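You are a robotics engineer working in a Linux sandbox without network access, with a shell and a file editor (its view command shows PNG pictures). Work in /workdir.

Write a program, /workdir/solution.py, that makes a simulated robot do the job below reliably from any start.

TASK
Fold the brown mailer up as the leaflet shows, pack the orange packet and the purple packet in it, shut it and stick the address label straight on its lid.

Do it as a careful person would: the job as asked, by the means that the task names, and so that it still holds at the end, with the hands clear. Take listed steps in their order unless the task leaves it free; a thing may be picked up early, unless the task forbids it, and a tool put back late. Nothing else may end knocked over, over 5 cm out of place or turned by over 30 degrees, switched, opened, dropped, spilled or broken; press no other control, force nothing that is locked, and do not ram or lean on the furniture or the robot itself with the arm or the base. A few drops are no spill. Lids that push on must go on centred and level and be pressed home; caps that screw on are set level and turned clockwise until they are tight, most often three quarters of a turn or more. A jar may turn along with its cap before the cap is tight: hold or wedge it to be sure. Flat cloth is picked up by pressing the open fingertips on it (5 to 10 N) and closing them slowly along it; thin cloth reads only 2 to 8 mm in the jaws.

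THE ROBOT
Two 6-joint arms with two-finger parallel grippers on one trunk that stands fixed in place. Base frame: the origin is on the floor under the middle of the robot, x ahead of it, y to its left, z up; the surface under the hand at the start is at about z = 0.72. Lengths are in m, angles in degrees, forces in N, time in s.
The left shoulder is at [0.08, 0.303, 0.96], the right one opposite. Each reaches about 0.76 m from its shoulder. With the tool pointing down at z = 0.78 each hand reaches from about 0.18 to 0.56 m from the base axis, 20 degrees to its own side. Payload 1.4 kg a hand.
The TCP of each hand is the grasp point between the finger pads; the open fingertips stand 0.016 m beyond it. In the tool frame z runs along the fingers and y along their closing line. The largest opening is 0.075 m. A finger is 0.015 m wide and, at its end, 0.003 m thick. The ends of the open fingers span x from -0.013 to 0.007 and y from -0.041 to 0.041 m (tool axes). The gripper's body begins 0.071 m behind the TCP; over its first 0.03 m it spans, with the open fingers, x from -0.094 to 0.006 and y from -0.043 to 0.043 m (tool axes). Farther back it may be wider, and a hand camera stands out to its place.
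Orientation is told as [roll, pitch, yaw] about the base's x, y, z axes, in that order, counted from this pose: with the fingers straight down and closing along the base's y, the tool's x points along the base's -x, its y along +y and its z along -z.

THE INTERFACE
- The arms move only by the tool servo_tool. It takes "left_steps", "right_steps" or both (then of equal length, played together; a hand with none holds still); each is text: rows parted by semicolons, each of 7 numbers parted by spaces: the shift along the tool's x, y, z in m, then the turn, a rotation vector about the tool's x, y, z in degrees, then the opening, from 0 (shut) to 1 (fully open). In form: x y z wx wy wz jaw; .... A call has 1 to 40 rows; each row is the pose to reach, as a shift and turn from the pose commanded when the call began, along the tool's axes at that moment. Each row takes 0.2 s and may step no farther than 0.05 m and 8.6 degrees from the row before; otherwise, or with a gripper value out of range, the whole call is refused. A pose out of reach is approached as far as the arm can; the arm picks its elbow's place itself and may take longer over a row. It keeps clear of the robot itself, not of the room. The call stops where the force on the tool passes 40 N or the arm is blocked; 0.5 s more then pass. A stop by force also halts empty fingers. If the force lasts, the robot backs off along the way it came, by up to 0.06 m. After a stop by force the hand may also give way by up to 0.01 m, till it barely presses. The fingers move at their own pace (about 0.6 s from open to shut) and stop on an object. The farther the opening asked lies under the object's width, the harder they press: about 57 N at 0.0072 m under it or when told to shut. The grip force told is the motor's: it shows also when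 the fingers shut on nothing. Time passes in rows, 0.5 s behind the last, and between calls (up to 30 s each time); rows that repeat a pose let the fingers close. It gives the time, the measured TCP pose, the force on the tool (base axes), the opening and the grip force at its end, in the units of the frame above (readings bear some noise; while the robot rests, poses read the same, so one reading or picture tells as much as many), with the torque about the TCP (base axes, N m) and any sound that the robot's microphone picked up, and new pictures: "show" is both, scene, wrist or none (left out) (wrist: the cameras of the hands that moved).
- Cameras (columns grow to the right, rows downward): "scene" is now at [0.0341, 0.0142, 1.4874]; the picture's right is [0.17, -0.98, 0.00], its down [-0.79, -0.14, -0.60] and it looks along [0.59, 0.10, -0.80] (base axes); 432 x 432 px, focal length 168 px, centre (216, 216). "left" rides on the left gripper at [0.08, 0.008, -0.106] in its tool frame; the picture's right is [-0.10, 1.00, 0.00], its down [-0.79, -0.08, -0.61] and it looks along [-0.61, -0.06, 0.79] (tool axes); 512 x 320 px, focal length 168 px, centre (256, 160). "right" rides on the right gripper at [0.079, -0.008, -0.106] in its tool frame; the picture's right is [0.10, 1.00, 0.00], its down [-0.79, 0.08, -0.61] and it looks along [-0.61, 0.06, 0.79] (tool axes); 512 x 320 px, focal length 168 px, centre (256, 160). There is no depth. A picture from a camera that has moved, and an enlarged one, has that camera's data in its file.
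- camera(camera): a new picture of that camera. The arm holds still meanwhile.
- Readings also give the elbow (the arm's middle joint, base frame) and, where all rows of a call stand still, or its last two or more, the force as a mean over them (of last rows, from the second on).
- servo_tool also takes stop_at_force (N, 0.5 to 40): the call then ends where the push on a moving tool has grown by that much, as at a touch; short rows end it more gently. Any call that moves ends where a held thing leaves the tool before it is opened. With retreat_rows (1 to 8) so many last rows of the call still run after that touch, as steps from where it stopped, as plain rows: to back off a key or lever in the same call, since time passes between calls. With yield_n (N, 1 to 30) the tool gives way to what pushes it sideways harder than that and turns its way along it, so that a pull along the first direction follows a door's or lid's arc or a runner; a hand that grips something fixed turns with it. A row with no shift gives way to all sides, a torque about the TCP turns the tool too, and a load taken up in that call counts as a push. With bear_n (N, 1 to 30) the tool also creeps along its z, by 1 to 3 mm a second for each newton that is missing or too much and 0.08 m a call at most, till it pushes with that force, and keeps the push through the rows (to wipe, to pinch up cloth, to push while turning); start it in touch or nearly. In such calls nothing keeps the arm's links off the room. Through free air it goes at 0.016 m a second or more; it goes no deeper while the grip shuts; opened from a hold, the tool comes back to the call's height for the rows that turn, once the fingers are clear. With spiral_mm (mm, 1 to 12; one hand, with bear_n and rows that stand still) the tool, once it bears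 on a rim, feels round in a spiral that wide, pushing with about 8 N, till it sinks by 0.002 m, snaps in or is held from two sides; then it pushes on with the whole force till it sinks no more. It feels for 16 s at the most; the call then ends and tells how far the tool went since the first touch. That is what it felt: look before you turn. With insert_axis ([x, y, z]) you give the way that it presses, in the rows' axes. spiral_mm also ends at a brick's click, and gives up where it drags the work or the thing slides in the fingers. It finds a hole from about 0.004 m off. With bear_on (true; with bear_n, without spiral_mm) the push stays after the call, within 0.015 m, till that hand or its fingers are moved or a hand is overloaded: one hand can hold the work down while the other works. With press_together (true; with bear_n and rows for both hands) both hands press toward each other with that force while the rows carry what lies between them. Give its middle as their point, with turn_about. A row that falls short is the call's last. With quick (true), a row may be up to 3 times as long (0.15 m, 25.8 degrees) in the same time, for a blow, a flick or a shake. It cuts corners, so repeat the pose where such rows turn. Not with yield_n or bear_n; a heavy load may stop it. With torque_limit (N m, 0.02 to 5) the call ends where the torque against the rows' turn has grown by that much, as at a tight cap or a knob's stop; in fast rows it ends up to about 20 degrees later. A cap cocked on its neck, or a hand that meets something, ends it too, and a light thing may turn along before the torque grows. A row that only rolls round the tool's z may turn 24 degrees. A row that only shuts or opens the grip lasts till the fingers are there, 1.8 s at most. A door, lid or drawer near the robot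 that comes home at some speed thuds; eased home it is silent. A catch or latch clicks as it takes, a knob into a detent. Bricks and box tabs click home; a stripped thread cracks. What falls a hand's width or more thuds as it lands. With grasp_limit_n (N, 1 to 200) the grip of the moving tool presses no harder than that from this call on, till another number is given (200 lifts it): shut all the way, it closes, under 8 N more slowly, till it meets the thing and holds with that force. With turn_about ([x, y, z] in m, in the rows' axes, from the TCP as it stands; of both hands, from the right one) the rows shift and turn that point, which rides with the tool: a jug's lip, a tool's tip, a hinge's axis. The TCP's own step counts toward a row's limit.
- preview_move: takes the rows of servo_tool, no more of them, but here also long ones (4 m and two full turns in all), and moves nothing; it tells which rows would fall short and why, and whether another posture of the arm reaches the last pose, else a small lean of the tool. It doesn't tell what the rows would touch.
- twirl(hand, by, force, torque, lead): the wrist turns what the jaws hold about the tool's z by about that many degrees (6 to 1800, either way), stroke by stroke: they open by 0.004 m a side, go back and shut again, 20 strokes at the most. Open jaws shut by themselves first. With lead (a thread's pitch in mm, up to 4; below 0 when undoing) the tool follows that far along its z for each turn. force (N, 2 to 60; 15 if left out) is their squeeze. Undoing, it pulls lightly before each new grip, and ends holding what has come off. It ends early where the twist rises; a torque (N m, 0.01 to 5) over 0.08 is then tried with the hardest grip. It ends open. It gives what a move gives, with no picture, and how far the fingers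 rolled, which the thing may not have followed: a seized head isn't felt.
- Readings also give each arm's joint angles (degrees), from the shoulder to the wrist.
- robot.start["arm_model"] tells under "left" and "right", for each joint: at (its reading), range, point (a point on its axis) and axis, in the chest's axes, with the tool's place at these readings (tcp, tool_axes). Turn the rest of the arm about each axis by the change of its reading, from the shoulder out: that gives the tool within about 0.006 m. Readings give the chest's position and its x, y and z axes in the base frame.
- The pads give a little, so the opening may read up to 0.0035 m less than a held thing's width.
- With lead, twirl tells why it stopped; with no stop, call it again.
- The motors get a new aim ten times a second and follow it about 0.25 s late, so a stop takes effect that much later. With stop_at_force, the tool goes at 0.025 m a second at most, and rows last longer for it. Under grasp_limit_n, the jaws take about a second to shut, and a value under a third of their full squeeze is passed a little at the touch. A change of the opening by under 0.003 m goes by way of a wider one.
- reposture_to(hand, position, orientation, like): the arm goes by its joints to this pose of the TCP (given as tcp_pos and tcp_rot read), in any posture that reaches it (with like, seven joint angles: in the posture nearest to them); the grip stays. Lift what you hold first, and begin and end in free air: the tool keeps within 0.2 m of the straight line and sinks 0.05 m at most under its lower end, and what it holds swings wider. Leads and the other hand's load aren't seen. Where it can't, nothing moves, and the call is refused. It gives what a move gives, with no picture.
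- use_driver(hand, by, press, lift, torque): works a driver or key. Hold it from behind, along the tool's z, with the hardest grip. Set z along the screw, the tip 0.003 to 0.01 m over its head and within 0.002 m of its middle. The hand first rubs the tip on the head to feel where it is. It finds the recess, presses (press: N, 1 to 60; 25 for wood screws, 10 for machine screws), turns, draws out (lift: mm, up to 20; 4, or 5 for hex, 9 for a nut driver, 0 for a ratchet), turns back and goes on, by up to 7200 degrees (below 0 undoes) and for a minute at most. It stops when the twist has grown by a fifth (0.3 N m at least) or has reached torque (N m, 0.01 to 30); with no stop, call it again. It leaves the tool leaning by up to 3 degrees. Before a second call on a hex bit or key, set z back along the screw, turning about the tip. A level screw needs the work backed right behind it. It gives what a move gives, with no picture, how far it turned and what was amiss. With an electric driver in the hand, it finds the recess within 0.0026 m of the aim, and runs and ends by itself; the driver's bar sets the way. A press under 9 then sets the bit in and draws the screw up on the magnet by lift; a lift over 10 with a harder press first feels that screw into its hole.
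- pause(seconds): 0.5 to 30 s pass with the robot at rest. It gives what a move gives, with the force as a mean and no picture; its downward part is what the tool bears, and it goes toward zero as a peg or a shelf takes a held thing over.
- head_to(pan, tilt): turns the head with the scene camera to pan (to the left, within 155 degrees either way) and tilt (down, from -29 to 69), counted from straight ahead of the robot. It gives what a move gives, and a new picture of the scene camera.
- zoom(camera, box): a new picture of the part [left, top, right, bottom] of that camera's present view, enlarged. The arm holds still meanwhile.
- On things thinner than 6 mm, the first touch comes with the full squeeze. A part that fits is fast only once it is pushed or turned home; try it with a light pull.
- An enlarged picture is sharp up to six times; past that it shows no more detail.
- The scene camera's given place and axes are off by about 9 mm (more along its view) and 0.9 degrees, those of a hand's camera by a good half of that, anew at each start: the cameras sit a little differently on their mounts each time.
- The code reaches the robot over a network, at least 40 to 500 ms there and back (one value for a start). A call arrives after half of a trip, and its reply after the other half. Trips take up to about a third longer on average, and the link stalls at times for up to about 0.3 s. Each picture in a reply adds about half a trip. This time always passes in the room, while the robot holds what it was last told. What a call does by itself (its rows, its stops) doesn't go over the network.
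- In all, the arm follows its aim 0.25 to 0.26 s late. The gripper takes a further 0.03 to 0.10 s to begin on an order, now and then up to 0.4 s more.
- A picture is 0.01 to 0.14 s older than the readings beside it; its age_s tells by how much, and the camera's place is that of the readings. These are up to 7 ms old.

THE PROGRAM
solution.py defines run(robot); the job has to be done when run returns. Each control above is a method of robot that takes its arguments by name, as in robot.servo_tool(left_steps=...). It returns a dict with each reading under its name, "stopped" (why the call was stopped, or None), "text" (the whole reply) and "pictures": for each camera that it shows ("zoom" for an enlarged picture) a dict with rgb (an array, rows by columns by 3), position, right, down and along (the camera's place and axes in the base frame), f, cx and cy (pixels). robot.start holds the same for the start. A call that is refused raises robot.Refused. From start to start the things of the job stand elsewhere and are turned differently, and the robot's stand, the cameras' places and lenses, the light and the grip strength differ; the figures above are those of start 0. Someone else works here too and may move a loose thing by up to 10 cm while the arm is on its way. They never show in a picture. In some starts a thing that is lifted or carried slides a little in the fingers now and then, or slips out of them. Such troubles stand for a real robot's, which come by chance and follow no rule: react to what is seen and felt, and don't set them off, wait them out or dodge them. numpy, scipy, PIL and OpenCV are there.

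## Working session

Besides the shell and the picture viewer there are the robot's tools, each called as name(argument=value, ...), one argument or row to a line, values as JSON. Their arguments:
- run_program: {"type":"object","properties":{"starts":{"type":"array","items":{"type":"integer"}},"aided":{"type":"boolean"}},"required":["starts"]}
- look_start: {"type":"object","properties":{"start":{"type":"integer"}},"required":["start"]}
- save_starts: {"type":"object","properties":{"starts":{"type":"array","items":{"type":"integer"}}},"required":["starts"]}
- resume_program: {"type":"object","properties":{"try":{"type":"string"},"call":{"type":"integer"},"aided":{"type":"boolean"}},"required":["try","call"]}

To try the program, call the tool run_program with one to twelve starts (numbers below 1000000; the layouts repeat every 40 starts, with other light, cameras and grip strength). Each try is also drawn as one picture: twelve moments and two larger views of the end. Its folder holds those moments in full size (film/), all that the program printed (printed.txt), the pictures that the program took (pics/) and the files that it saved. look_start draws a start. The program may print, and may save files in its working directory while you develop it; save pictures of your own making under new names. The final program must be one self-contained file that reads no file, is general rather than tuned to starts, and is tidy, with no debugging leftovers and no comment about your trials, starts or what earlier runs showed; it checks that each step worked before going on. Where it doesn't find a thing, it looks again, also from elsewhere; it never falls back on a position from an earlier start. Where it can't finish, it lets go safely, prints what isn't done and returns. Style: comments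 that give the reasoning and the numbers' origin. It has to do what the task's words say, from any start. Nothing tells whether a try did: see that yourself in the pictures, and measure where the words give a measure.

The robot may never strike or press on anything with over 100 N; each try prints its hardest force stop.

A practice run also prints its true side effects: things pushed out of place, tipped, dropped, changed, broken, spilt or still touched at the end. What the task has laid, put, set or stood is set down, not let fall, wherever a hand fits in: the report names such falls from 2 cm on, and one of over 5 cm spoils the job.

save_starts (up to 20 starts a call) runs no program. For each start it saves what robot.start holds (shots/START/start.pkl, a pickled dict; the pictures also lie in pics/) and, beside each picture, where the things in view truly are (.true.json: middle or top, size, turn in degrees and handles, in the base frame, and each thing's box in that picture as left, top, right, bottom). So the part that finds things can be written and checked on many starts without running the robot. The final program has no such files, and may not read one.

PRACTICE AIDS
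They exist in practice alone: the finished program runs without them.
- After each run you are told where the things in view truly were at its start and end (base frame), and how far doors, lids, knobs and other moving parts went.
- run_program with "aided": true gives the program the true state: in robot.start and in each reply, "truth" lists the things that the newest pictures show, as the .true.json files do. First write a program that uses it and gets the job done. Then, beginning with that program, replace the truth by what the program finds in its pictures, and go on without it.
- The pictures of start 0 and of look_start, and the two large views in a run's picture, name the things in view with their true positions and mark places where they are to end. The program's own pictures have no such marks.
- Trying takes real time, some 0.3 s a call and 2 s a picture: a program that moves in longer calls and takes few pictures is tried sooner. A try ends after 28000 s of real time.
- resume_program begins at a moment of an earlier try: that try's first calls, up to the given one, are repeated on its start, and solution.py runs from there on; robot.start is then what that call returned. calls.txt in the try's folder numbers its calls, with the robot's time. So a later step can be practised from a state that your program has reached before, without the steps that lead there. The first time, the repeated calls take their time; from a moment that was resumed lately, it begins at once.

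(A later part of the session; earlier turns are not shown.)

```bash
cd /workdir && cat src/40_blank.py src/72_walls.py
```

```text
# --------------------------------------------------------------- the blank
# The mailer's frame: origin on the table under the middle of its floor, x toward the
# right wall, y toward the lid. Sizes are measured on pictures of the flat blank.

CARD = 3.0
SLOT = [(74.3, 16.5), (74.3, 38.5), (78.7, 38.5), (78.7, 16.5), (74.3, 16.5)]
# Cut edges of the right half, with the card to their left. The narrow slits are left out.
HALF_OUTLINE = [
    [(10, -107), (80, -107)], [(80, -105.2), (102, -103.7), (127.8, -90), (127.8, -59)],
    [(128, -54), (138.2, -54)], [(138.2, -50), (197.7, -47), (197.7, -38)],
    [(197.7, -17), (197.7, 17)], [(197.7, 38), (197.7, 47), (138.2, 50)], [(138.2, 54), (128, 54)],
    [(127.8, 59), (127.8, 90), (102, 103.7), (80, 105.2)], [(117.5, 153), (117.5, 186), (72, 202.5)],
    [(67, 211), (67, 235)], [(45, 257.7), (0, 257.7)],
    SLOT, [(x, -y) for x, y in SLOT[::-1]]]
BLANK_EDGES = ([[(x, y, CARD / 2) for x, y in line] for line in HALF_OUTLINE]
               + [[(-x, y, CARD / 2) for x, y in line[::-1]] for line in HALF_OUTLINE])
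BLANK_SHAPE = both_halves([
    (80, -107), (102, -104), (128, -90), (128, -54), (138, -54), (198, -47), (198, 47), (138, 54), (128, 54),
    (128, 90), (102, 104), (76, 108), (98, 124), (117.5, 153), (117.5, 186), (72, 203), (67, 240), (50, 258)])


def search_blank(picture):
    """Rough pose of the flat blank, and how well (up to 1) its shape matches there."""
    return match_outline(picture, picture.card > 0, BLANK_SHAPE, (0,), WORK_MIDDLE, WORK_REACH, 4, range(0, 360, 4))


def find_cut_edges(picture, points, directions, pose, reach):
    """Where, within `reach` pixels of each expected edge point, card gives way to the mat."""
    pixels, normals = edge_in_picture(picture, points, directions, pose)
    offsets = np.arange(-reach - 2, reach + 2.01, 0.25)
    probes = pixels[:, None] + normals[:, None] * offsets[:, None]
    red, redness = sample(picture.smooth[..., 0], probes), sample(picture.redness, probes)
    inside = picture.holds(pixels)
    if inside.sum() < 20:
        return pixels, normals, np.zeros(len(pixels), bool)
    mat, card = np.percentile(redness[inside], [10, 85])
    step = ((red[:, 5:-11] - red[:, 11:-5]) * (redness[:, :-16] > 0.3 * mat + 0.7 * card)
            * (np.minimum(redness[:, 16:], redness[:, 12:-4]) < 0.4 * mat + 0.6 * card))
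    found = pixels + normals * offsets[8:-8][step.argmax(1)][:, None]
    return found, normals, inside & (step.max(1) > 8)


def camera_from_edges(picture, pose, edges=BLANK_EDGES, reaches=(25, 15, 8, 4, 3)):
    """The camera's pose in the mailer's frame, refined from `pose`, and how many points fit."""
    points, directions = points_along(edges, 2.5, 2)
    fitting = 0
    for reach in reaches:
        found, normals, good = find_cut_edges(picture, points, directions, pose, reach)
        if good.sum() < 20:
            return pose, 0

        def moved(v):
            return Pose(pose.p + v[:3], turn(v[3:]) @ pose.R)

        def misses(v):
            return ((picture.project(points[good], moved(v)) - found[good]) * normals[good]).sum(1)

        fit = least_squares(misses, np.zeros(6), loss="cauchy", f_scale=reach / 6)
        pose, fitting = moved(fit.x), int((abs(fit.fun) < 1).sum())
    return pose, fitting


# ------------------------------------------------------ front and back walls
# Card springs back: a crease keeps only a share of the bend that it was given. It is not
# springy at the end, though, and stays wherever it is left within 20 degrees under that set.

KEPT = 0.6                          # the share of its bend that a crease keeps...
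SETTING_S = 8                       # ...after it has been held bent for this long
OVERBEND = 88 / KEPT
OTHER = {"left": "right", "right": "left"}


def hold_down(bench, hand, pose, opening=0.0, way=None):
    """Pin the mailer to the table with this hand alone, and look where that has left it."""
    way = [(point, opening) for point in (ASIDE, *(way or [pose.shifted(85 * Z)]), pose.shifted(9 * Z))]
    for holder in HANDS:
        bench.let_go(holder)
    for _ in attempts(4, "the mailer does not lie still"):
        square_up(bench, 22)
        bench.go({hand: way[:2]})
        if not bench.has_moved():
            break
        bench.rig.move(**{hand: bench.rig.aim(hand).shifted(60 * Z)})
    bench.go({hand: way[2:]})
    # The tips bear first, so that leaning on does not drag the mailer.
    bench.go({hand: [(pose.shifted(-2 * Z), opening, -force * Z) for force in (0, 14)]}, 5)
    bench.ways_out[hand] = way[-2::-1]
    return bench.look(OTHER[hand])


def hold_floor(bench, hand):
    """Let this hand take over the holding, unless it holds the mailer already."""
    if hand not in bench.ways_out:
        hold_down(bench, hand, Pose((22, 13, CARD), stance(182, 34, -15)))


def pinch_up(bench, hand, lean):
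    """Lift the flat front wall with one hand: one finger pins the floor behind the crease, the
    other closes on the wall's edge 65 mm away, and the hand rocks back on the first finger."""
    def rocked(angle, width):
        return placed((50, -42, CARD), stance(180, 8, angle), (0, -width / 2, 0))

    press, span, wide = (0, 0, -14), 65, 74
    start, end = rocked(-3, wide), rocked(lean / 2, span)
    bench.go({hand: [(start.shifted(z * Z), wide) for z in (30, 8)]})
    bench.go({hand: [(start.shifted(-2 * Z), wide), (start.shifted(-2 * Z), wide, press)]}, 5)
    bench.go({hand: [(rocked(-3, span), span - 20, press)]}, rest=3, grasp_limit_n=14)
    bench.go({hand: [(rocked(a, span - a / 10), span - 20, press) for a in np.linspace(-3, lean, 6)[1:]]})
    bench.go({hand: [(end, span - 20, press), (end, wide), (end, wide), (rocked(lean / 3, wide).shifted(10 * Z), wide)]})
    bench.go({hand: [(start.shifted((60, 0, 60)), wide)]}, grasp_limit_n=200)


def press_over(bench, hand, on_wall, side, most):
    """Press the back (`side` 1) or front (-1) wall on to the angle `most`, which the tips' place tells.
    Its ears meet the flat side panels at 135 degrees and have to bend back, which takes 10 to 20 N."""
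    force, outward = 3.0, 0.0
    while force < 22:
        _, y, z = bench.tip(hand).p
        angle = atan2(z - CARD / 2, side * y - 52.5) + 2
        if angle > most - 0.5:
            break
        normal, along = np.array([(0, -side * sin(angle), cos(angle)), (0, side * cos(angle), sin(angle))])
        # The tips creep along the card under any slanting push, so the push is steered against that.
        outward += 0.1 * (on_wall(angle).p - bench.tip(hand).p) @ along
        force += np.clip((most - angle) / 4, 1.2, 2.5)
        bench.go({hand: [(on_wall(angle + 3), 0, force * normal + outward * along)]}, 8, rest=3)
    bench.rig.wait(SETTING_S)


def push_front_wall(bench, hand, rest, most):
    def on_wall(angle):
        depth = np.interp(angle, (18, 55, 105, 150), (18, 14, 13, 10))
        wall, axes = folded("front", {"front": angle}), stance(180, 28, np.interp(angle, (60, 105, 150), (-14, 0, -8)))
        if angle < 102:
            return placed(wall @ (40, -107.2, 0), axes, flank(-1, depth))
        return placed(wall @ (40, depth - 107.2, 0), axes, flank(-1, 0) + (angle > 135) * front_edge(0))

    start = on_wall(max(rest, 18)).shifted(-12 * Y)
    bench.go({hand: [start.shifted(50 * Z), start]})
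    path = [(on_wall(a), 0, 3 * np.array((0, sin(max(a, 80)), cos(max(a, 80))))) for a in np.arange(140, rest, -14)[::-1]]
    bench.go({hand: path}, 8)
    press_over(bench, hand, on_wall, -1, most)
    bench.go({hand: [on_wall(120), on_wall(95), on_wall(70), on_wall(70).shifted(50 * Z), ASIDE]}, 20)


def raise_front_wall(bench, hand="right"):
    for attempt in attempts(7, "the front wall does not lift"):
        if bench.angles["front"] > 15:
            break
        square_up(bench, 22)
        pinch_up(bench, hand, 33 if attempt else 24)
        bench.look(hand, {"front": 18})
    hold_down(bench, OTHER[hand], Pose((50, 34, CARD), stance(180, 40, -3)), 36)
    most, rest = OVERBEND, bench.angles["front"]
    for attempt in attempts(4, "the front wall does not stay up"):
        push_front_wall(bench, hand, rest, most)
        rest = bench.look(hand, {"front": 89})["front"]
        if rest > 84.5 - attempt:
            break
        most += min((87 - rest) / KEPT, 5)
    bench.let_go(OTHER[hand])


def on_wing_edge(angle, depth, clear=0.0, sag=0.0):
    """The fingers at the wing's far edge, by which the lid and the back wall are lifted as one."""
    wing = folded("wing", {"back": angle, "lid": sag})
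    axes = stance(*blend(angle, {8: (70, -5, -30), 22: (75, 0, -42), 32: (78, 5, -42), 55: (80, 10, -30), 100: (85, 12, -5)}))
    if angle > 90:
        return placed(wing @ (86, 198 - depth, -clear), axes, front_edge(0))
    return placed(wing @ (86, 198 + clear, 0), axes, front_edge(depth))


def swing_back_wall(bench, hand, rest):
    bench.go({hand: [on_wing_edge(rest + 12, 0, 20).shifted(60 * X), on_wing_edge(rest, 0, 15),
                     on_wing_edge(rest, 30, 12), on_wing_edge(rest, 30)]}, 15)
    bench.go({hand: [(on_wing_edge(a, np.interp(a, (rest, 90), (30, 22)), sag=7), 0, -1.5 * Y)
                     for a in np.linspace(rest, 140, 10)]}, 8)
    bench.rig.wait(SETTING_S)
    bench.go({hand: [*(on_wing_edge(a, 22) for a in (125, 110, 95, 80, 70)), on_wing_edge(70, 0).shifted(70 * X)]})


def on_back_wall(angle, force=0.0):
    axes = stance(*blend(angle, {65: (90, 48, 15), 90: (90, 45, 8), 130: (90, 25, -5)}))
    pose = placed(folded("back", {"back": angle}) @ (55, 97, 0), axes, front_edge(0))
    return pose, 0, force * np.array((0, -sin(angle), cos(angle)))


def push_back_wall(bench, hand, rest, most):
    behind = on_back_wall(min(rest, 82) - 12)[0]
    way = [Pose((165, 40, 115), stance(100, 30, -10)), Pose(behind.p + (90, 16, 22), stance(90, 35, -5)),
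           Pose(behind.p + (40, 12, 12), stance(90, 45, 5)), behind]
    bench.go({hand: way})
    bench.go({hand: [on_back_wall(a, 3) for a in np.arange(min(most, 136), rest, -14)[::-1]]}, 8)
    if most > 136:
        press_over(bench, hand, lambda angle: on_back_wall(angle)[0], 1, most)
    bench.go({hand: [on_back_wall(a) for a in np.arange(most - 20, 80, -20)] + way[::-1]}, 15)


def break_back_crease(bench, hand="right"):
    """No finger gets under the flat lid. So the back wall is pinned, and the floor is lifted
    by the front wall instead; once the floor is down again, the lid stands off the table."""
    def gripping(lift, depth=25):
        front = bench.angles["front"] - min(lift / 3, 18)
        wall = crease("back", lift).inverse() @ folded("front", {"front": front})
        return Pose(wall @ (50, depth - 107.2, CARD / 2), wall.R @ rx(90) @ stance(180, 32, 0))

    for _ in attempts(3, "the back wall does not lift"):
        hold_down(bench, OTHER[hand], Pose((48, 76, CARD), stance(180, 32, -4)))
        bench.go({hand: [(gripping(0, depth), 36) for depth in (-25, 25)]})
        bench.go({hand: [gripping(0)]}, rest=3)
        bench.go({hand: [(gripping(a), 0, 3 * np.array((0, sin(a), cos(a)))) for a in range(9, 55, 9)]}, 12, rest=15)
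        bench.go({hand: [gripping(a) for a in (42, 30)]}, 15)
        bench.let_go(OTHER[hand])
        bench.go({hand: [gripping(a) for a in (20, 10, 0)]}, 12)
        bench.go({hand: [(gripping(0, depth), 30) for depth in (25, 25, -25)] + [ASIDE]})
        if bench.look(hand, {"back": 28})["back"] > 14:
            break


def raise_back_wall(bench, hand="right"):
    holder = OTHER[hand]
    # The lid is about to swing over the floor, so the holder moves out onto the flat side.
    hold_down(bench, holder, Pose((157, 0, CARD), stance(180, 39, 0)), 60)
    most, rest = OVERBEND, bench.angles["back"]
    for _ in attempts(4, "the back wall does not swing up"):
        if rest > 62:
            break
        swing_back_wall(bench, hand, rest)
        rest = bench.look(hand, {"back": 78})["back"]
    for attempt in attempts(5, "the back wall does not stay up"):
        if rest > 85.5 - attempt:
            break
        push_back_wall(bench, hand, rest, most)
        rest = bench.look(hand, {"back": 89})["back"]
        most += min((87 - rest) / KEPT, 5)
    bench.go({hand: [ASIDE]})
    bench.let_go(holder)
```

```bash
cd /workdir && cat src/74_ears.py src/76_sides.py src/78_flaps.py src/80_packets.py
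```

```text
# -------------------------------------------------------------------- ears

# Strokes that turn an ear in: the side from which the hand comes and to which it leaves, and by
# the ear's angle, the stance in which only the fingertips touch the card. The wing above the
# back ear is in the way, so that ear is pushed half way from behind it and then from in front.
EAR_STROKES = {
    "back ear": [((45, 0, 30), {-40: (90, 45, 10), 0: (90, 45, 10), 40: (88, 50, 5), 70: (82, 56, -8), 110: (80, 60, -16)}),
                 ((10, -20, 70), {30: (172, 34, -26), 90: (180, 42, -26), 154: (190, 42, -20)})],
    "front ear": [((10, 0, 70), {-40: (180, 20, -24), 0: (180, 20, -24), 45: (180, 38, -14), 90: (165, 44, -10),
                                 154: (145, 46, -4)})]}


def turn_ear(bench, hand, ear):
    """The tip pushes low on the ear; higher up it would tip the wall over instead."""
    side = 1 if ear == "back ear" else -1

    def on_ear(angle, force=0.0):
        along, inward = np.array([(cos(angle), -side * sin(angle), 0), (-sin(angle), -side * cos(angle), 0)])
        height = np.interp(angle, (40, 75, 140), (8, 20, 15))
        return Pose((80, side * 52.5, height) + 36 * along - 5 * inward, stance(*blend(angle, stroke))), 0, force * inward

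    def leaving(angle):
        pose = on_ear(angle)[0]
        return [pose, Pose(pose.p + away, pose.toward(ASIDE, 0.3).R)]

    for away, stroke in EAR_STROKES[ear]:
        first, last = min(stroke), max(stroke)
        if first < 0:
            first = min(first, int(bench.side(hand)[ear]) - 22)
        bench.go({hand: leaving(first)[::-1]})
        bench.go({hand: [on_ear(a, 3 if a < 60 else 2) for a in range(first + 25, last, 18)]}, 8)
        bench.follow(hand, [on_ear(last, 2)])
        bench.rig.wait(SETTING_S if last > 150 else 2)
        bench.go({hand: [on_ear(a * last) for a in (0.85, 0.7, 0.55)] + leaving(0.45 * last - 10)}, 15)


def turn_ears(bench, hand):
    hold_floor(bench, OTHER[hand])
    for _ in attempts(4, f"the {hand} ears do not stay turned in"):
        ears = [ear for ear in EAR_STROKES if bench.side(hand)[ear] < 78]
        if not ears:
            break
        for ear in ears:
            turn_ear(bench, hand, ear)
        bench.go({hand: [ASIDE]})
        bench.look(hand, dict.fromkeys(ears, 90))


# -------------------------------------------------------------- side walls

def side_panel(outer, bend):
    """The inner wall's pose; `bend` is that of the two creases at the wall's top together."""
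    top = min(0.8 * bend, 80)
    return folded("inner", {"outer": outer, "top": top, "inner": bend - top})


def lift_inner_wall(bench, hand):
    """Push on the flat side's free edge and carry it up in an arc, which breaks the top crease."""
    def on_edge(outer, bend, clear=0.0):
        axes = stance(90, np.interp(outer + bend, (0, 50), (-3, -32)), -23)
        return placed(side_panel(outer, bend) @ (197.7 + clear, -10, 0), axes, flank(1, 0))

    for _ in range(5):
        bench.go({hand: [on_edge(0, 0, 9).shifted(z * Z) for z in (50, 12)]})
        level = bench.feel_edge(hand, on_edge(0, 0), -5 * X)
        bench.go({hand: [(on_edge(o, b).shifted(level), 0, -f * X) for o, b, f in (
            (0, 0, 5.5), (3, 10, 5.5), (6, 20, 5.5), (8, 30, 7), (8, 45, 7), (8, 58, 5))]}, 10, rest=10)
        # A tip that has slipped off the edge has run on to where it was aimed.
        if np.linalg.norm(bench.rig.tip(hand).p - bench.rig.aim(hand).p) > 5:
            break
    bench.go({hand: [on_edge(8, 58, 15)]})


def carry_side_up(bench, hand):
    """Take the lifted inner wall in the jaws, and pull the outer wall upright by it."""
    def astride(bend, depth, opening, clear=0.0):
        """The outer finger's pad on the free edge, `depth` up from its tip."""
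        return placed(side_panel(0, bend) @ (197.7 + clear, -10, 0), stance(90, 0, -24), (0, -opening / 2, -depth)), opening

    def gripping(outer, bend, depth=20):
        axes = stance(90, 90 - outer - bend, -24 - outer / 9)
        return placed(side_panel(outer, bend) @ (197.7, -10, CARD / 2), axes, (0, 0, -depth))

    bench.go({hand: [astride(40, 0, 50, 25), astride(18, 14, 70, 10)]})
    bench.go({hand: [(*astride(b, 14, w), -2 * X) for b, w in ((18, 66), (32, 60), (46, 50), (60, 40), (75, 26))]
              + [astride(90, 20, 10)]}, 8)
    bench.go({hand: [gripping(0, 90)]}, rest=3)
    end = gripping(0, 90)
    if bench.rig.width(hand) > 1:
        # Standing the wall on the table tells how deep it sits in the jaws.
        bench.go({hand: [end.shifted(-12 * Z)]}, 6)
        depth = 18 + end.p[2] - bench.tip(hand).p[2]
        bench.go({hand: [(gripping(o, 90 - 0.88 * o, depth), 0, 3 * np.array((-sin(o), 0, cos(o))))
                         for o in range(15, 91, 15)]}, 8, rest=15)
        end = gripping(45, 45, depth)
        bench.go({hand: [gripping(68, 32, depth), end]}, 12)
    bench.go({hand: [(end, 20), (end, 20), (end.shifted(35 * Z), 20), ASIDE.shifted(20 * Z)]}, 12)


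def raise_side(bench, hand):
    hold_floor(bench, OTHER[hand])
    side = bench.side(hand)
    for _ in attempts(5, f"the {hand} side wall does not come up"):
        if side["outer"] > 28:
            break
        if side["top"] + side["inner"] < 18:
            lift_inner_wall(bench, hand)
        carry_side_up(bench, hand)
        side = bench.look(hand, {"outer": 48, "top": 36, "inner": 3})


def right_walls(bench, hand):
    """The side only rolls over ears that stand level, and only past a wing that is behind it."""
    def at_front(y, z):
        return Pose((68, y, z), stance(180, 35, -12))

    def at_wing(y):
        return placed((108, y, 130), stance(150, 20, -35), flank(-1, 0))

    high = ASIDE.shifted(20 * Z)
    for attempt in range(4):
        side = bench.side(hand)
        wing = folded("wing", side) @ (108, 180, CARD)
        if side["front"] < 85 - attempt:
            bench.go({hand: [at_front(-95, 110), at_front(-95, 42)]})
            bench.go({hand: [(at_front(-56, 42), 0, 2 * Y)] * 2 + [at_front(-95, 42)]}, 8)
            bench.go({hand: [at_front(-95, 110), high]})
        elif side["back"] > 83 and wing[1] > 51:
            break
        if side["back"] <= 83:
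            push_back_wall(bench, hand, side["back"], 98)
            bench.go({hand: [high]})
        elif wing[1] <= 51:
            bench.go({hand: [at_wing(10), at_wing(30)]})
            bench.go({hand: [at_wing(52 + 2 * attempt)] * 2 + [at_wing(20)]}, 5)
            bench.go({hand: [high]})
        bench.look(hand, {"front": 88, "back": 86})


def roll_over(bench, hand):
    """Roll the side over the ears and work its tabs into their slots."""
    def on_inner(outer, bend, out, opening=0.0):
        """The inner finger's tip on the inner wall's outer face, 10 mm from its free edge."""
        side = np.interp(outer + bend, (150, 210), (3.3, 0))
        return placed(side_panel(outer, bend) @ (187.7, -12, 0), stance(90, out, -33), (0, opening / 2 + side, 0))

    def astride(opening):
        """The outer pad where the outer wall's face belongs."""
        return Pose((84.7 - opening / 2, y, z - 3), stance(90, 0, -33))

    def inner_only(out, opening, force):
        return placed((74.8, y, z - 2), stance(90, out, -33), (0, opening / 2, 0)), opening, (force, 0, -force)

    clicks, start = bench.rig.clicks, on_inner(45, 45, 12).shifted(25 * X)
    bench.go({hand: [start.shifted(35 * Z), start]})
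    bench.go({hand: [(on_inner(o, b, out, w), w, -2 * X) for o, b, out, w in (
        (45, 45, 12, 0), (70, 54, 12, 25), (85, 66, 18, 58), (90, 84, 24, 74))]}, 12)
    bench.go({hand: [(on_inner(90, b, out, w), w) for b, out, w in (
        (90, 24, 60), (110, 17, 53), (135, 9, 43), (150, 4, 33))]}, 8)
    _, y, z = bench.tip(hand).p
    bench.go({hand: [(astride(24), 24)]}, 8, rest=15)
    for force in (4, 6, 8):
        # Pinched flat, the tabs hover over their slots. They drop when the outer finger lets go
        # and the inner one drags the inner wall down.
        bench.go({hand: [astride(10)]}, 8, rest=3)
        bench.go({hand: [inner_only(0, 9, 2), inner_only(-2, 16, 4), inner_only(-4, 24, force)]}, 5, rest=2)
        bench.go({hand: [(astride(14), 16)]}, 8, rest=2)
        if bench.rig.clicks > clicks:
            break
    bench.go({hand: [(astride(10), 30)] * 2 + [(astride(10).shifted(100 * Z), 30), ASIDE.shifted(20 * Z)]}, 15)


def press_wall_top(bench, hand):
    """A wall that stays up without a click has its tabs only just in the slots."""
    top = Pose((76, -12, 56), stance(90, 0, -33))
    bench.go({hand: [top.shifted(z * Z) for z in (60, 10)]})
    bench.go({hand: [top] + [(top.shifted(-2 * Z), 0, -10 * Z)] * 3 + [top.shifted(5 * Z)]}, 6)
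    bench.go({hand: [top.shifted(60 * Z), ASIDE.shifted(20 * Z)]})


def roll_side(bench, hand):
    clicks = bench.rig.clicks
    for _ in attempts(5, f"the {hand} wall's tabs do not take"):
        right_walls(bench, hand)
        roll_over(bench, hand)
        if bench.rig.clicks == clicks and bench.look(hand, {"outer": 52, "top": 45, "inner": 60})["outer"] > 80:
            press_wall_top(bench, hand)
        if bench.rig.clicks > clicks:
            break
    bench.lock(hand, {"front ear": 89, "back ear": 89, "outer": 90, "top": 82, "inner": 98})
    bench.look()


# --------------------------------------------------------------- lid wings

def bend_wing(bench, hand, most):
    lid = bench.side(hand)

    def on_wing(angle, force=0.0):
        wing = folded("wing", lid | {"wing": angle})
        axes = stance(*blend(angle, {-40: (150, 55, 5), 0: (150, 55, 0), 60: (150, 58, -20), 160: (150, 61, -34)}))
        return Pose(wing @ (104, 143, -4), axes), 0, force * wing.R[:, 2]

    start, end = on_wing(-45)[0], on_wing(60)[0]
    bench.go({hand: [Pose(start.p + (50, -5, 10), start.toward(ASIDE, 0.5).R), start]})
    bench.go({hand: [on_wing(a, 4 if a < 60 else 3) for a in range(-20, 151, 24)]}, 8)
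    bench.follow(hand, [on_wing(most, 3)])
    bench.rig.wait(SETTING_S)
    bench.go({hand: [on_wing(a) for a in (140, 115, 90)] + [end, ASIDE]}, 15)


def fold_wing(bench, hand):
    held = Pose((1, -9, CARD), stance(188, 27, -5))
    hold_down(bench, OTHER[hand], held, way=[held.shifted((0, -50, 80)), held.shifted((0, -10, 60))])
    for attempt in attempts(3, f"the {hand} wing does not stay folded"):
        bend_wing(bench, hand, 165 + 4 * attempt)
        if bench.look(hand, {"wing": 94})["wing"] > 84:
            break
    bench.let_go(OTHER[hand])


# ----------------------------------------------------------------- packets

GENTLE_GRIP_N = 6                   # the full squeeze crushes a packet


def reach_room(hand, tip):
    """Like joint_room, but an elbow that is nearly straight has only millimetres left."""
    return min(joint_room(hand, tip), inverse(hand, tip)[2] - JOINT_LOW[2] - 22)


def packet_grip(bench, packet):
    """The hand, and its pose in the packet's frame, that suit both the pick and the mailer best."""
    options = []
    for hand, frame, lean in product(HANDS, (packet, packet @ Pose(R=rz(180))), range(15, 31, 5)):
        grip = hand_at((-8, 0, 5), 0, lean, 180)
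        laid = bench.box @ Pose(R=rz(90 - 90 * SIDE[hand]))
        room = min(reach_room(hand, pose @ grip) for pose in (frame, frame.shifted(60 * Z), laid))
        options.append((min(room, 25) - abs(lean - 22) / 10, hand, frame, grip))
    return max(options, key=lambda option: option[0])


def carry_in(bench, hand, frame, grip, layer):
    """Take the packet at `frame` and lay it in the tray. The hand comes in from the front, under the wings."""
    def holding(x, y, z):
        return bench.box @ Pose((-x * SIDE[hand], y, z), rx(9) @ rz(90 - 90 * SIDE[hand])) @ grip

    rig, pick, level = bench.rig, frame @ grip, CARD + layer * PACKET[2] + 3
    beside, ahead, high, low = holding(165, -60, 75), holding(-4, -60, 75), holding(-4, -14, 70), holding(-4, 0, level)
    rig.move(15, **{hand: pick})
    rig.move(rest=5, grasp_limit_n=GENTLE_GRIP_N, **{hand: (pick, 0)})
    if abs(rig.width(hand) - PACKET[1]) > 6:
        rig.move(15, **{hand: [(pick, FULL_OPENING), pick.shifted(70 * Z)]})
    else:
        rig.move(20, **{hand: [pick.shifted(32 * Z), holding(200, -60, 32), holding(175, -60, 32), beside]})
        if rig.width(hand) > PACKET[1] - 6:
            rig.move(20, **{hand: [ahead, high]})
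            rig.move(10, rest=2, **{hand: [holding(-4, -4, level + 12), low]})
            rig.move(12, **{hand: [(low, 56)] * 3 + [holding(-4, -3, level + 20), (high, 10), ahead, beside]})
    rig.move(grasp_limit_n=200, **{hand: rig.aim(hand).shifted(30 * Z)})
    rig.park(hand)


def is_packed(bench, colour, layer):
    """Whether the packet's top shows against the card, and well within the walls."""
    picture = bench.rig.close_up(bench.box.p, 110)
    packet, contrast = match_outline(picture, coloured(picture, colour, 1), PACKET_SHAPE, (CARD + (layer + 1) * PACKET[2],),
                                     (0, 0), (45, 35), 1.5, range(0, 180, 5), bench.box)
    return contrast > 0.17 and (abs(outline_at(bench.box.inverse() @ packet, PACKET_SHAPE)) < (78, 54)).all()


def pack(bench, colour, layer):
    rig = bench.rig
    rig.park(*HANDS)
    for _ in attempts(7, f"the {colour} packet does not go in"):
        packet = find_packet(rig, colour)
        room, hand, frame, grip = packet_grip(bench, packet)
        if room < 4:
            slide_packet(rig, packet, packet.p + 80 * unit(bench.box @ (-250, 0, 0) - packet.p))
            continue
        rig.move(35, **{hand: ((frame @ grip).shifted(70 * Z), FULL_OPENING)})
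        # From above it, the hand's own camera tells whether the packet is still there.
        picture = rig.hand_picture(hand)
        frame, contrast = match_outline(picture, coloured(picture, colour), PACKET_SHAPE, (0, PACKET[2]), frame.p, (15, 15), 1,
                                        frame.yaw + np.arange(-9, 10, 1.5))
        if contrast < 0.6:
            rig.park(hand)
            continue
        carry_in(bench, hand, frame, grip, layer)
        bench.look()
        if is_packed(bench, colour, layer):
            return
```

```bash
cd /workdir && cat src/85_lid.py src/88_label.py src/65_things.py; cat lg.sh tr.sh pic.sh dev/ed.py
```

```text
# ----------------------------------------------------------------- the lid

SIDE_VIEW = Pose((160, -35, 205), stance(150, 28, -12))


def fence_in(bench, hand):
    """Stand the open fingers behind the back wall, the lower one on the table: the packed tray
    cannot be held down any more, and this keeps it from being pushed away."""
    stand = placed((48, 57, 0), stance(90, 45, 7), (6, -35 - 3.3, 0))
    return hold_down(bench, hand, stand, 70, [stand.shifted((115, 16, 30)), stand.shifted((0, 12, 10))])


def crease_lid(bench, hand, lid):
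    """Break the tuck flap's crease and the lid's, in one grip on the flap."""
    def gripping(angle, tuck=0.0, depth=30):
        flap = folded("tuck", lid | {"lid": angle, "tuck": tuck})
        return Pose(flap @ (0, 257.7 - depth, CARD / 2), flap.R @ rx(-90) @ stance(180, 34, 0))

    up = lid["lid"]
    bench.go({hand: [(gripping(up, 0, -15).shifted((80, -70, 0)), 40), (gripping(up, 0, -15).shifted(30 * X), 40), (gripping(up), 40)]})
    bench.go({hand: [gripping(up)]}, rest=3)
    bench.go({hand: [(gripping(5, a).shifted(3 * Y), 0, (0, 2, -4)) for a in range(11, 72, 15)]}, 8, rest=20)
    bench.go({hand: [(gripping(a, 74 - a).shifted(3 * Y), 0, (0, 1, -4)) for a in range(15, 66, 10)]}, 10, rest=25)
    bench.go({hand: [(gripping(a, 74 - a).shifted(3 * Y), 0, (0, 1, -1)) for a in (55, 45, 36)]}, 12)
    bench.go({hand: [(gripping(36, 38, depth).shifted(3 * Y), 24) for depth in (30, 30, -14)]}, 15)


def fold_tuck(bench, hand, lid):
    """Push the flap's edge toward the lid's hinge: that bends the flap without shutting the lid."""
    def on_edge(angle, tuck, push=0.0, clear=0.0):
        edge = folded("tuck", lid | {"lid": angle, "tuck": tuck}) @ (-12, 257.7 + clear, 0)
        way = unit(folded("back", lid) @ (-12, 107.2, 0) - edge)
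        lean = min(20, 252 - lid["back"] - angle - tuck)
        return placed(edge, rx(-lean) @ stance(180, 34, 0), flank(-1, 9)), 0, push * (way - 0.2 * Z)

    start = on_edge(lid["lid"], lid["tuck"], clear=14)[0]
    bench.go({hand: [start.shifted((60, -25, 35)), start.shifted((0, -12, 15)), start]}, 15)
    for tuck in np.linspace(lid["tuck"], 120, 7)[1:]:
        bench.follow(hand, [on_edge(np.interp(tuck, (lid["tuck"], 70), (lid["lid"], 46)), tuck, 7)])
    bench.rig.wait(SETTING_S)
    end = on_edge(42, 55, clear=10)[0]
    bench.go({hand: [on_edge(44, tuck) for tuck in (105, 85, 70)] + [end, end.shifted(50 * Z)]}, 12)


def shut_lid(bench, hand, lid):
    """The front fingertip steers the flap in behind the front wall while the rear one lowers the lid."""
    def fingers(y, z, opening, lean, push=0.0, down=0.0):
        pose = placed((-12, y + hinge, z), rx(lean) @ stance(180, 30, 0), (6, opening / 2, 0))
        return pose, opening, np.array((0, push, -down))

    hinge = 54.7 * cos(lid["back"]) - 2
    bench.go({hand: [fingers(-36, 175, 46, 0), fingers(-36, 145, 46, 0)]})
    for w in ((-38, 119, 46, 0, 2, 3), (-37, 101, 46, 8, 3, 5), (-36, 80, 46, 16, 4, 5), (-38, 70, 46, 19, 4, 5), (-42, 62, 46, 20, 3, 5)):
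        bench.follow(hand, [fingers(*w)])
    for w in ((-62, 67, 62, 10, 0, 4), (-78, 64, 72, 5, 0, 4), (-86, 57, 72, 0, 0, 6), (-86, 57, 72, 0, 0, 12)):
        bench.go({hand: [fingers(*w)]}, 7, rest=3)
    bench.rig.wait(SETTING_S)
    bench.go({hand: [fingers(-86, 58, 72, 0), fingers(-86, 120, 72, 0)]}, 10)


def shut_mailer(bench, hand="right"):
    def measure(lid, tuck):
        """From above, the lid's angles hardly show, so the hand looks at them from the side."""
        here, opening = bench.tip(hand), bench.rig.arms[hand].opening
        bench.go({hand: [(Pose((*here.p[:2], max(here.p[2] + 15, 175)), here.R), opening), (SIDE_VIEW, opening)]})
        bench.look(hand, {"lid": lid, "tuck": tuck}, camera=hand)
        bench.has_moved()
        return bench.side(hand)

    lid = fence_in(bench, OTHER[hand])
    for _ in attempts(3, "the lid does not fold"):
        crease_lid(bench, hand, lid)
        lid = measure(36, 26)
        if lid["lid"] > 20 and lid["tuck"] > 12:
            break
    for _ in attempts(6, "the lid does not stay shut"):
        if lid["tuck"] < 55:
            fold_tuck(bench, hand, lid)
            lid = measure(36, 70)
        else:
            shut_lid(bench, hand, lid)
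            lid = measure(92, 86)
        if lid["back"] + lid["lid"] > 172:
            break
    bench.let_go(OTHER[hand])
    for side in HANDS:
        bench.lock(side, {"front": 88, "back": 89, "lid": 92, "tuck": 86, "wing": 92})


# --------------------------------------------------------------- the label
# Its frame stands on the table under its middle; it is fed out toward -y.

LID_HEIGHT = 55.5
LABEL_PLACE = Pose((18, 1, 0))      # on the lid, a little right of its middle, as in the leaflet
LABEL_PITCH = 50                    # flatter than this, the gripper's body would meet the table
LABEL_BITE = 14                     # how much of the label lies between the pads


def holding_label(frame, grip, y, z, opening=0.0, pitch=LABEL_PITCH, depth=0.0):
    """The waypoint that has the lower pad at (0, y, z) of `frame`, `depth` from its tip, and the label
    pointing along +y and `pitch` degrees down. `grip` is the hand's pose in the label's frame."""
    return frame @ Pose((0, y, z), rx(-pitch)) @ grip.shifted((0, 35 - LABEL_BITE + depth, opening / 2)), opening


def label_grip(hand, label):
    """Fingers one above the other, turned aside in the label's plane if the robot's stand is in the way."""
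    def grip(swing):
        return Pose((0, LABEL_BITE - 35, 0), rz(swing) @ rx(-90) @ rz(90 - 90 * SIDE[hand]))

    def merit(swing):
        poses = [holding_label(label, grip(swing), y, FEEDER_HEIGHT + z)[0] for y, z in ((-50, -10), (-15, 5), (0, 85))]
        # The corners of the gripper's body, of its camera and of the wrist have to stay beyond x = 130.
        nearest = min((pose @ [(-94, 0, -122), (100, 0, -148), (-44, 0, -205)])[:, 0].min() for pose in poses)
        return min(*(reach_room(hand, pose) for pose in poses), (nearest - 130) / 2, 14) - abs(swing) / 8

    return grip(max(range(-30, 31, 10), key=merit))


def take_label(rig, hand):
    """The label's free end stands 21 mm out from the feeder. The lower finger bends it up, so that
    the hand can grip it from above, and the hand peels the rest off the backing."""
    def under_edge(angle, opening, back=0.0, up=0.0):
        return holding_label(label, grip, -14 - 21 * cos(angle) - back, FEEDER_HEIGHT + 21 * sin(angle) + up, opening, depth=LABEL_BITE)

    label = find_label(rig)
    grip = label_grip(hand, label)
    rig.move(25, **{hand: [under_edge(0, 36, 22, 70), under_edge(0, 36, 22)]})
    rig.settle(hand, *under_edge(0, 36, 4))
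    rig.move(6, **{hand: [under_edge(angle, 36) for angle in (0, 25, LABEL_PITCH)]})
    rig.move(6, rest=3, **{hand: under_edge(LABEL_PITCH, 0)})
    rig.move(5, **{hand: [under_edge(LABEL_PITCH, 0, -y, z) for y, z in ((5, 15), (12, 30), (15, 50), (15, 80))]})
    return grip


def see_label(rig, plane, height=0.0):
    """The label's pose in a plane, near that plane's origin, or None."""
    picture = rig.close_up(plane @ (0, 0, height), 130)
    pose, contrast = match_outline(picture, white(picture), LABEL_SHAPE, (height,), (0, 0), (35, 35), 0.7, range(-30, 31), plane)
    return pose if contrast > 0.6 else None


def lay_label(bench, hand, grip):
    """The label hangs straight on from the pads, 56 mm of it. Its far edge is set on the lid first,
    and the rest laid down from there. The other hand presses that end on, or the label would
    slide away as the fingers roll forward out from under it."""
    def holding(y, z, *more):
        return holding_label(bench.box @ LABEL_PLACE, grip, y, LID_HEIGHT + z, *more)

    rig, helper = bench.rig, OTHER[hand]
    far_end = Pose(bench.mirrored(helper, LABEL_PLACE).p + (0, 21, LID_HEIGHT), stance(180, 24, 4))
    rig.move(20, **{hand: holding(-4, 60)})
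    for y, z in ((-4, 42), (-14, 27), (-19, 14), (-21, 7)):
        rig.settle(hand, *holding(y, z))
    bench.go({helper: [(far_end.shifted(by), 8) for by in ((100, 10, 60), (0, 0, 40), (0, 0, 12))]})
    bench.go({helper: [(far_end, 8), (far_end.shifted(-2 * Z), 8, -6 * Z)]}, 5, rest=3)
    bench.go({helper: [(far_end.shifted(by), 8) for by in ((0, 0, 5), (0, 0, 40), (150, 10, 60))]}, 15)
    rig.move(8, **{hand: [holding(-23, 5, opening, pitch) for pitch, opening in ((60, 10), (75, 20), (88, 20))]
                   + [holding(-42, 8, 24, 88), holding(-46, 50, 24, 80)]})


def press_label(bench, hand, label):
    """Dab it down all over; wiping would drag the mailer along."""
    spots = [bench.mirrored(hand, label @ Pose((0, y, LID_HEIGHT))).p for y in (0, 10, 20, 29, -10, -20, -29)]
    for opening in (8, 42):
        poses = [Pose(spot, stance(90, 0, -20)) for spot in spots]
        bench.go({hand: [(poses[0].shifted(30 * Z), opening)]})
        bench.go({hand: [(pose.shifted(z * Z), opening, -force * Z) for pose in poses
                         for z, force in ((7, 0), (0, 5), (0, 5), (7, 0))]}, 8)
    bench.go({hand: [poses[0].shifted(60 * Z)]})


def stick_label(bench):
    rig = bench.rig
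    rig.park(*HANDS)
    hand = "left" if find_label(rig).p[1] > 0 else "right"
    # The wrist only rolls far enough if the mailer's front is turned toward that shoulder.
    bench.home = on_table(max(400, bench.table.edge + 75), 25 * SIDE[hand], -90 - 26 * SIDE[hand])
    for _ in attempts(3, "the label does not come off its feeder"):
        bench.look()
        square_up(bench, 16)
        rig.park(*HANDS)
        grip, place = take_label(rig, hand), bench.box @ LABEL_PLACE
        # Held nearly level, the label shows the scene camera how it sits in the fingers.
        rig.move(20, **{hand: [holding_label(place, grip, -16, 80, pitch=pitch) for pitch in (LABEL_PITCH, 20)]})
        held = see_label(rig, rig.tip(hand) @ grip.inverse())
        if held:
            break
        rig.park(hand)
    bench.look()
    lay_label(bench, hand, held.inverse() @ rig.tip(hand))
    rig.park(*HANDS)
    bench.look()
    stuck = see_label(rig, bench.box @ LABEL_PLACE, LID_HEIGHT + 2)
    if not stuck:
        raise Failed("the label is not on the lid")
    press_label(bench, hand, bench.box.inverse() @ stuck)
    rig.park(hand)


# ------------------------------------------------------ what is on the table

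PACKET = np.array([92.0, 48, 16])
PACKET_SHAPE, LABEL_SHAPE = rectangle(-46, 46, -24, 24), rectangle(-30, 30, -35, 35)
PACKET_TINTS = {"orange": np.array([0.53, 0.88]), "purple": np.array([0.28, -0.55])}
FEEDER_HEIGHT = 75.0


def coloured(picture, colour, full=0.45):
    """1 from the share `full` of the packet's tint on; print and glare can pale it that much."""
    tint = PACKET_TINTS[colour]
    return np.clip(picture.tint @ tint / (tint @ tint) / full, 0, 1)


def white(picture):
    """Near 1 for the brightest colourless things in view."""
    blue = picture.smooth[..., 2]
    plain = (np.linalg.norm(picture.tint, axis=-1) < 0.14) | (blue > 235)
    return plain * np.clip(3 * blue / np.percentile(blue, 99.5) - 1.4, 0, 1)


def find(rig, what, likeness, outline, heights, near=None):
    """The pose of a flat oblong thing: from near where it was last seen, or else from a look over
    each half of the table, then with the hands out of the way, and last through the hands' cameras."""
    for view in ("near", 1, -1, "clear", 1, -1, *HANDS):
        if view == "clear":
            rig.park(*HANDS)
        elif view != "near":
            picture = rig.hand_picture(view) if view in HANDS else rig.close_up((WORK_MIDDLE[0], 260 * view, TABLE_Z), 400)
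            near, _ = match_outline(picture, likeness(picture), outline, heights, WORK_MIDDLE, WORK_REACH, 4, range(0, 180, 12))
        if near is not None:
            if view not in HANDS:
                picture = rig.close_up(near @ (0, 0, heights[-1]), 140)
            pose, contrast = match_outline(picture, likeness(picture), outline, heights, near.p, (15, 15), 0.7,
                                           near.yaw + np.arange(-15, 16))
            if contrast > 0.62:
                return pose
    raise Failed(f"the {what} is not to be seen")


def find_packet(rig, colour, near=None):
    return find(rig, colour + " packet", lambda picture: coloured(picture, colour), PACKET_SHAPE, (0, PACKET[2]), near)


def find_label(rig, near=None):
    """The label on its feeder, which gives it out toward the robot."""
    label = find(rig, "label", white, LABEL_SHAPE, (FEEDER_HEIGHT,), near)
    return on_table(*label.p[:2], wrap(label.yaw + 90, 180) - 90)


class Table:
    """A map of the table in cells of 5 mm; rows follow y and columns x."""

    CELL = 5
    x, y = np.meshgrid(np.arange(60, 900, CELL), np.arange(-620, 620, CELL))

    def __init__(self, picture, loose):
        """`loose` holds the outlines of the job's own things; all else that is not mat has to stay as it is."""
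        mat = picture.from_above(picture.card, on_table(0, 0, 0), self.x[0], self.y[:, 0]) < -0.3
        mat = cv2.morphologyEx(mat.astype(np.uint8), cv2.MORPH_OPEN, np.ones((3, 3)))
        rows = mat.any(1) & (abs(self.y[:, 0]) < 380)
        self.edge = np.percentile(self.x[0, mat[rows].argmax(1)], 25) - self.CELL / 2
        taken = (mat == 0) & (self.x > self.edge + 10) & (self.area(loose, 20) == 0)
        taken = cv2.morphologyEx(taken.astype(np.float32), cv2.MORPH_OPEN, np.ones((3, 3)))
        self.taken = np.maximum(taken, self.x < 140)        # the robot's stand

    def area(self, outlines, margin=0, origin=None, shape=None):
        origin = (self.x[0, 0], self.y[0, 0]) if origin is None else origin
        cells = np.zeros(shape or self.x.shape, np.float32)
        for outline in outlines:
            cv2.fillPoly(cells, [np.rint((outline - origin) / self.CELL).astype(np.int32)], 1)
        return cv2.dilate(cells, cv2.getStructuringElement(cv2.MORPH_ELLIPSE, (2 * margin // self.CELL + 1,) * 2))

    def overlap(self, cells, outlines, margin=0):
        """For each place of the outlines' origin, how many square mm of `cells` they cover."""
        kernel = self.area(outlines, margin, np.full(2, -70 * self.CELL), (141, 141))
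        return cv2.filter2D(cells.astype(np.float32), -1, kernel, borderType=cv2.BORDER_REPLICATE) * self.CELL ** 2

    def distance(self, point):
        return np.hypot(self.x - point[0], self.y - point[1])

    def cheapest(self, cost):
        return np.array([self.x.flat[cost.argmin()], self.y.flat[cost.argmin()], TABLE_Z])

    def card_on_mat(self, picture):
        """picture.card without the table's wooden rim and whatever else looks like card beside the mat."""
        pixels = np.moveaxis(np.indices(picture.card.shape)[::-1], 0, -1)
        cells = (picture.on_level(pixels, TABLE_Z)[..., :2] - (self.x[0, 0], self.y[0, 0])) / self.CELL
        beside = np.maximum(cv2.dilate(self.taken, np.ones((3, 3))), self.x < self.edge + 7)
        return np.where(sample(beside, cells) > 0.5, np.minimum(picture.card, 0), picture.card)


def outline_at(pose, outline):
    return outline @ pose.R[:2, :2].T + pose.p[:2]


#!/bin/bash
# lg.sh n [tail]: logs of the newest n tries
cd /workdir; date +%T; for D in $(ls -d runs/*/ | tail -${1:-1}); do echo "##### $D"; sed 's/  */ /g; s/\[ /[/g' $D/log.txt | tail -${2:-300}; done
#!/bin/bash
# tr.sh run from to: trace lines
cd /workdir; awk -v a=$2 -v b=$3 '{n=substr($1,2)+0} n>=a&&n<=b' runs/$(printf %03d ${1%%s*})_start$([[ $1 == *s* ]] && echo ${1#*s} || echo "*")/trace.txt | sed 's/  */ /g; s/\[ /[/g; s/-0\([] ]\)/0\1/g; s/ d\[0 0 0\]//; s/ t[0-9][0-9]* / /'
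#!/bin/bash
# pic.sh cols scale run:call ...
cd /workdir; c=$1; s=$2; shift; shift; F=""; for a in "$@"; do case $a in *:*) r=${a%:*};; esac; F="$F $(ls runs/$(printf %03d ${r%%s*})_start$([[ $r == *s* ]] && echo ${r#*s} || echo "*")/s$(printf %04d ${a#*:}).jpg)"; done; python3 tools/mont.py /tmp/m.png $c $s $F
import glob,re
def sub(a,b,n=1):
    hits=[f for f in glob.glob('/workdir/src/*.py') if a in open(f).read()];assert len(hits)==1,(a,hits)
    s=open(hits[0]).read();assert s.count(a)==n,(a,s.count(a));open(hits[0],'w').write(s.replace(a,b))
def redef(text):
    """replace the top-level or method definition of that name"""
    text=text.strip('\n');m=re.match(r'( *)(def|class) (\w+)',text);ind=m[1]
    pat=re.compile(rf'^{ind}{m[2]} {m[3]}\b.*\n(?:(?:{ind} +.*)?\n)*',re.M)
    hits=[f for f in glob.glob('/workdir/src/*.py') if pat.search(open(f).read())];assert len(hits)==1,(m[3],hits)
    s=open(hits[0]).read();assert len(pat.findall(s))==1;o=pat.search(s);tail=len(o[0])-len(o[0].rstrip('\n'))
    open(hits[0],'w').write(s[:o.start()]+text+'\n'*tail+s[o.end():])
def undef(name,ind=''):
    pat=re.compile(rf'^{ind}def {name}\b.*\n(?:(?:{ind} +.*)?\n)*',re.M)
    hits=[f for f in glob.glob('/workdir/src/*.py') if pat.search(open(f).read())];assert len(hits)==1
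    s=open(hits[0]).read();open(hits[0],'w').write(pat.sub('',s))
```

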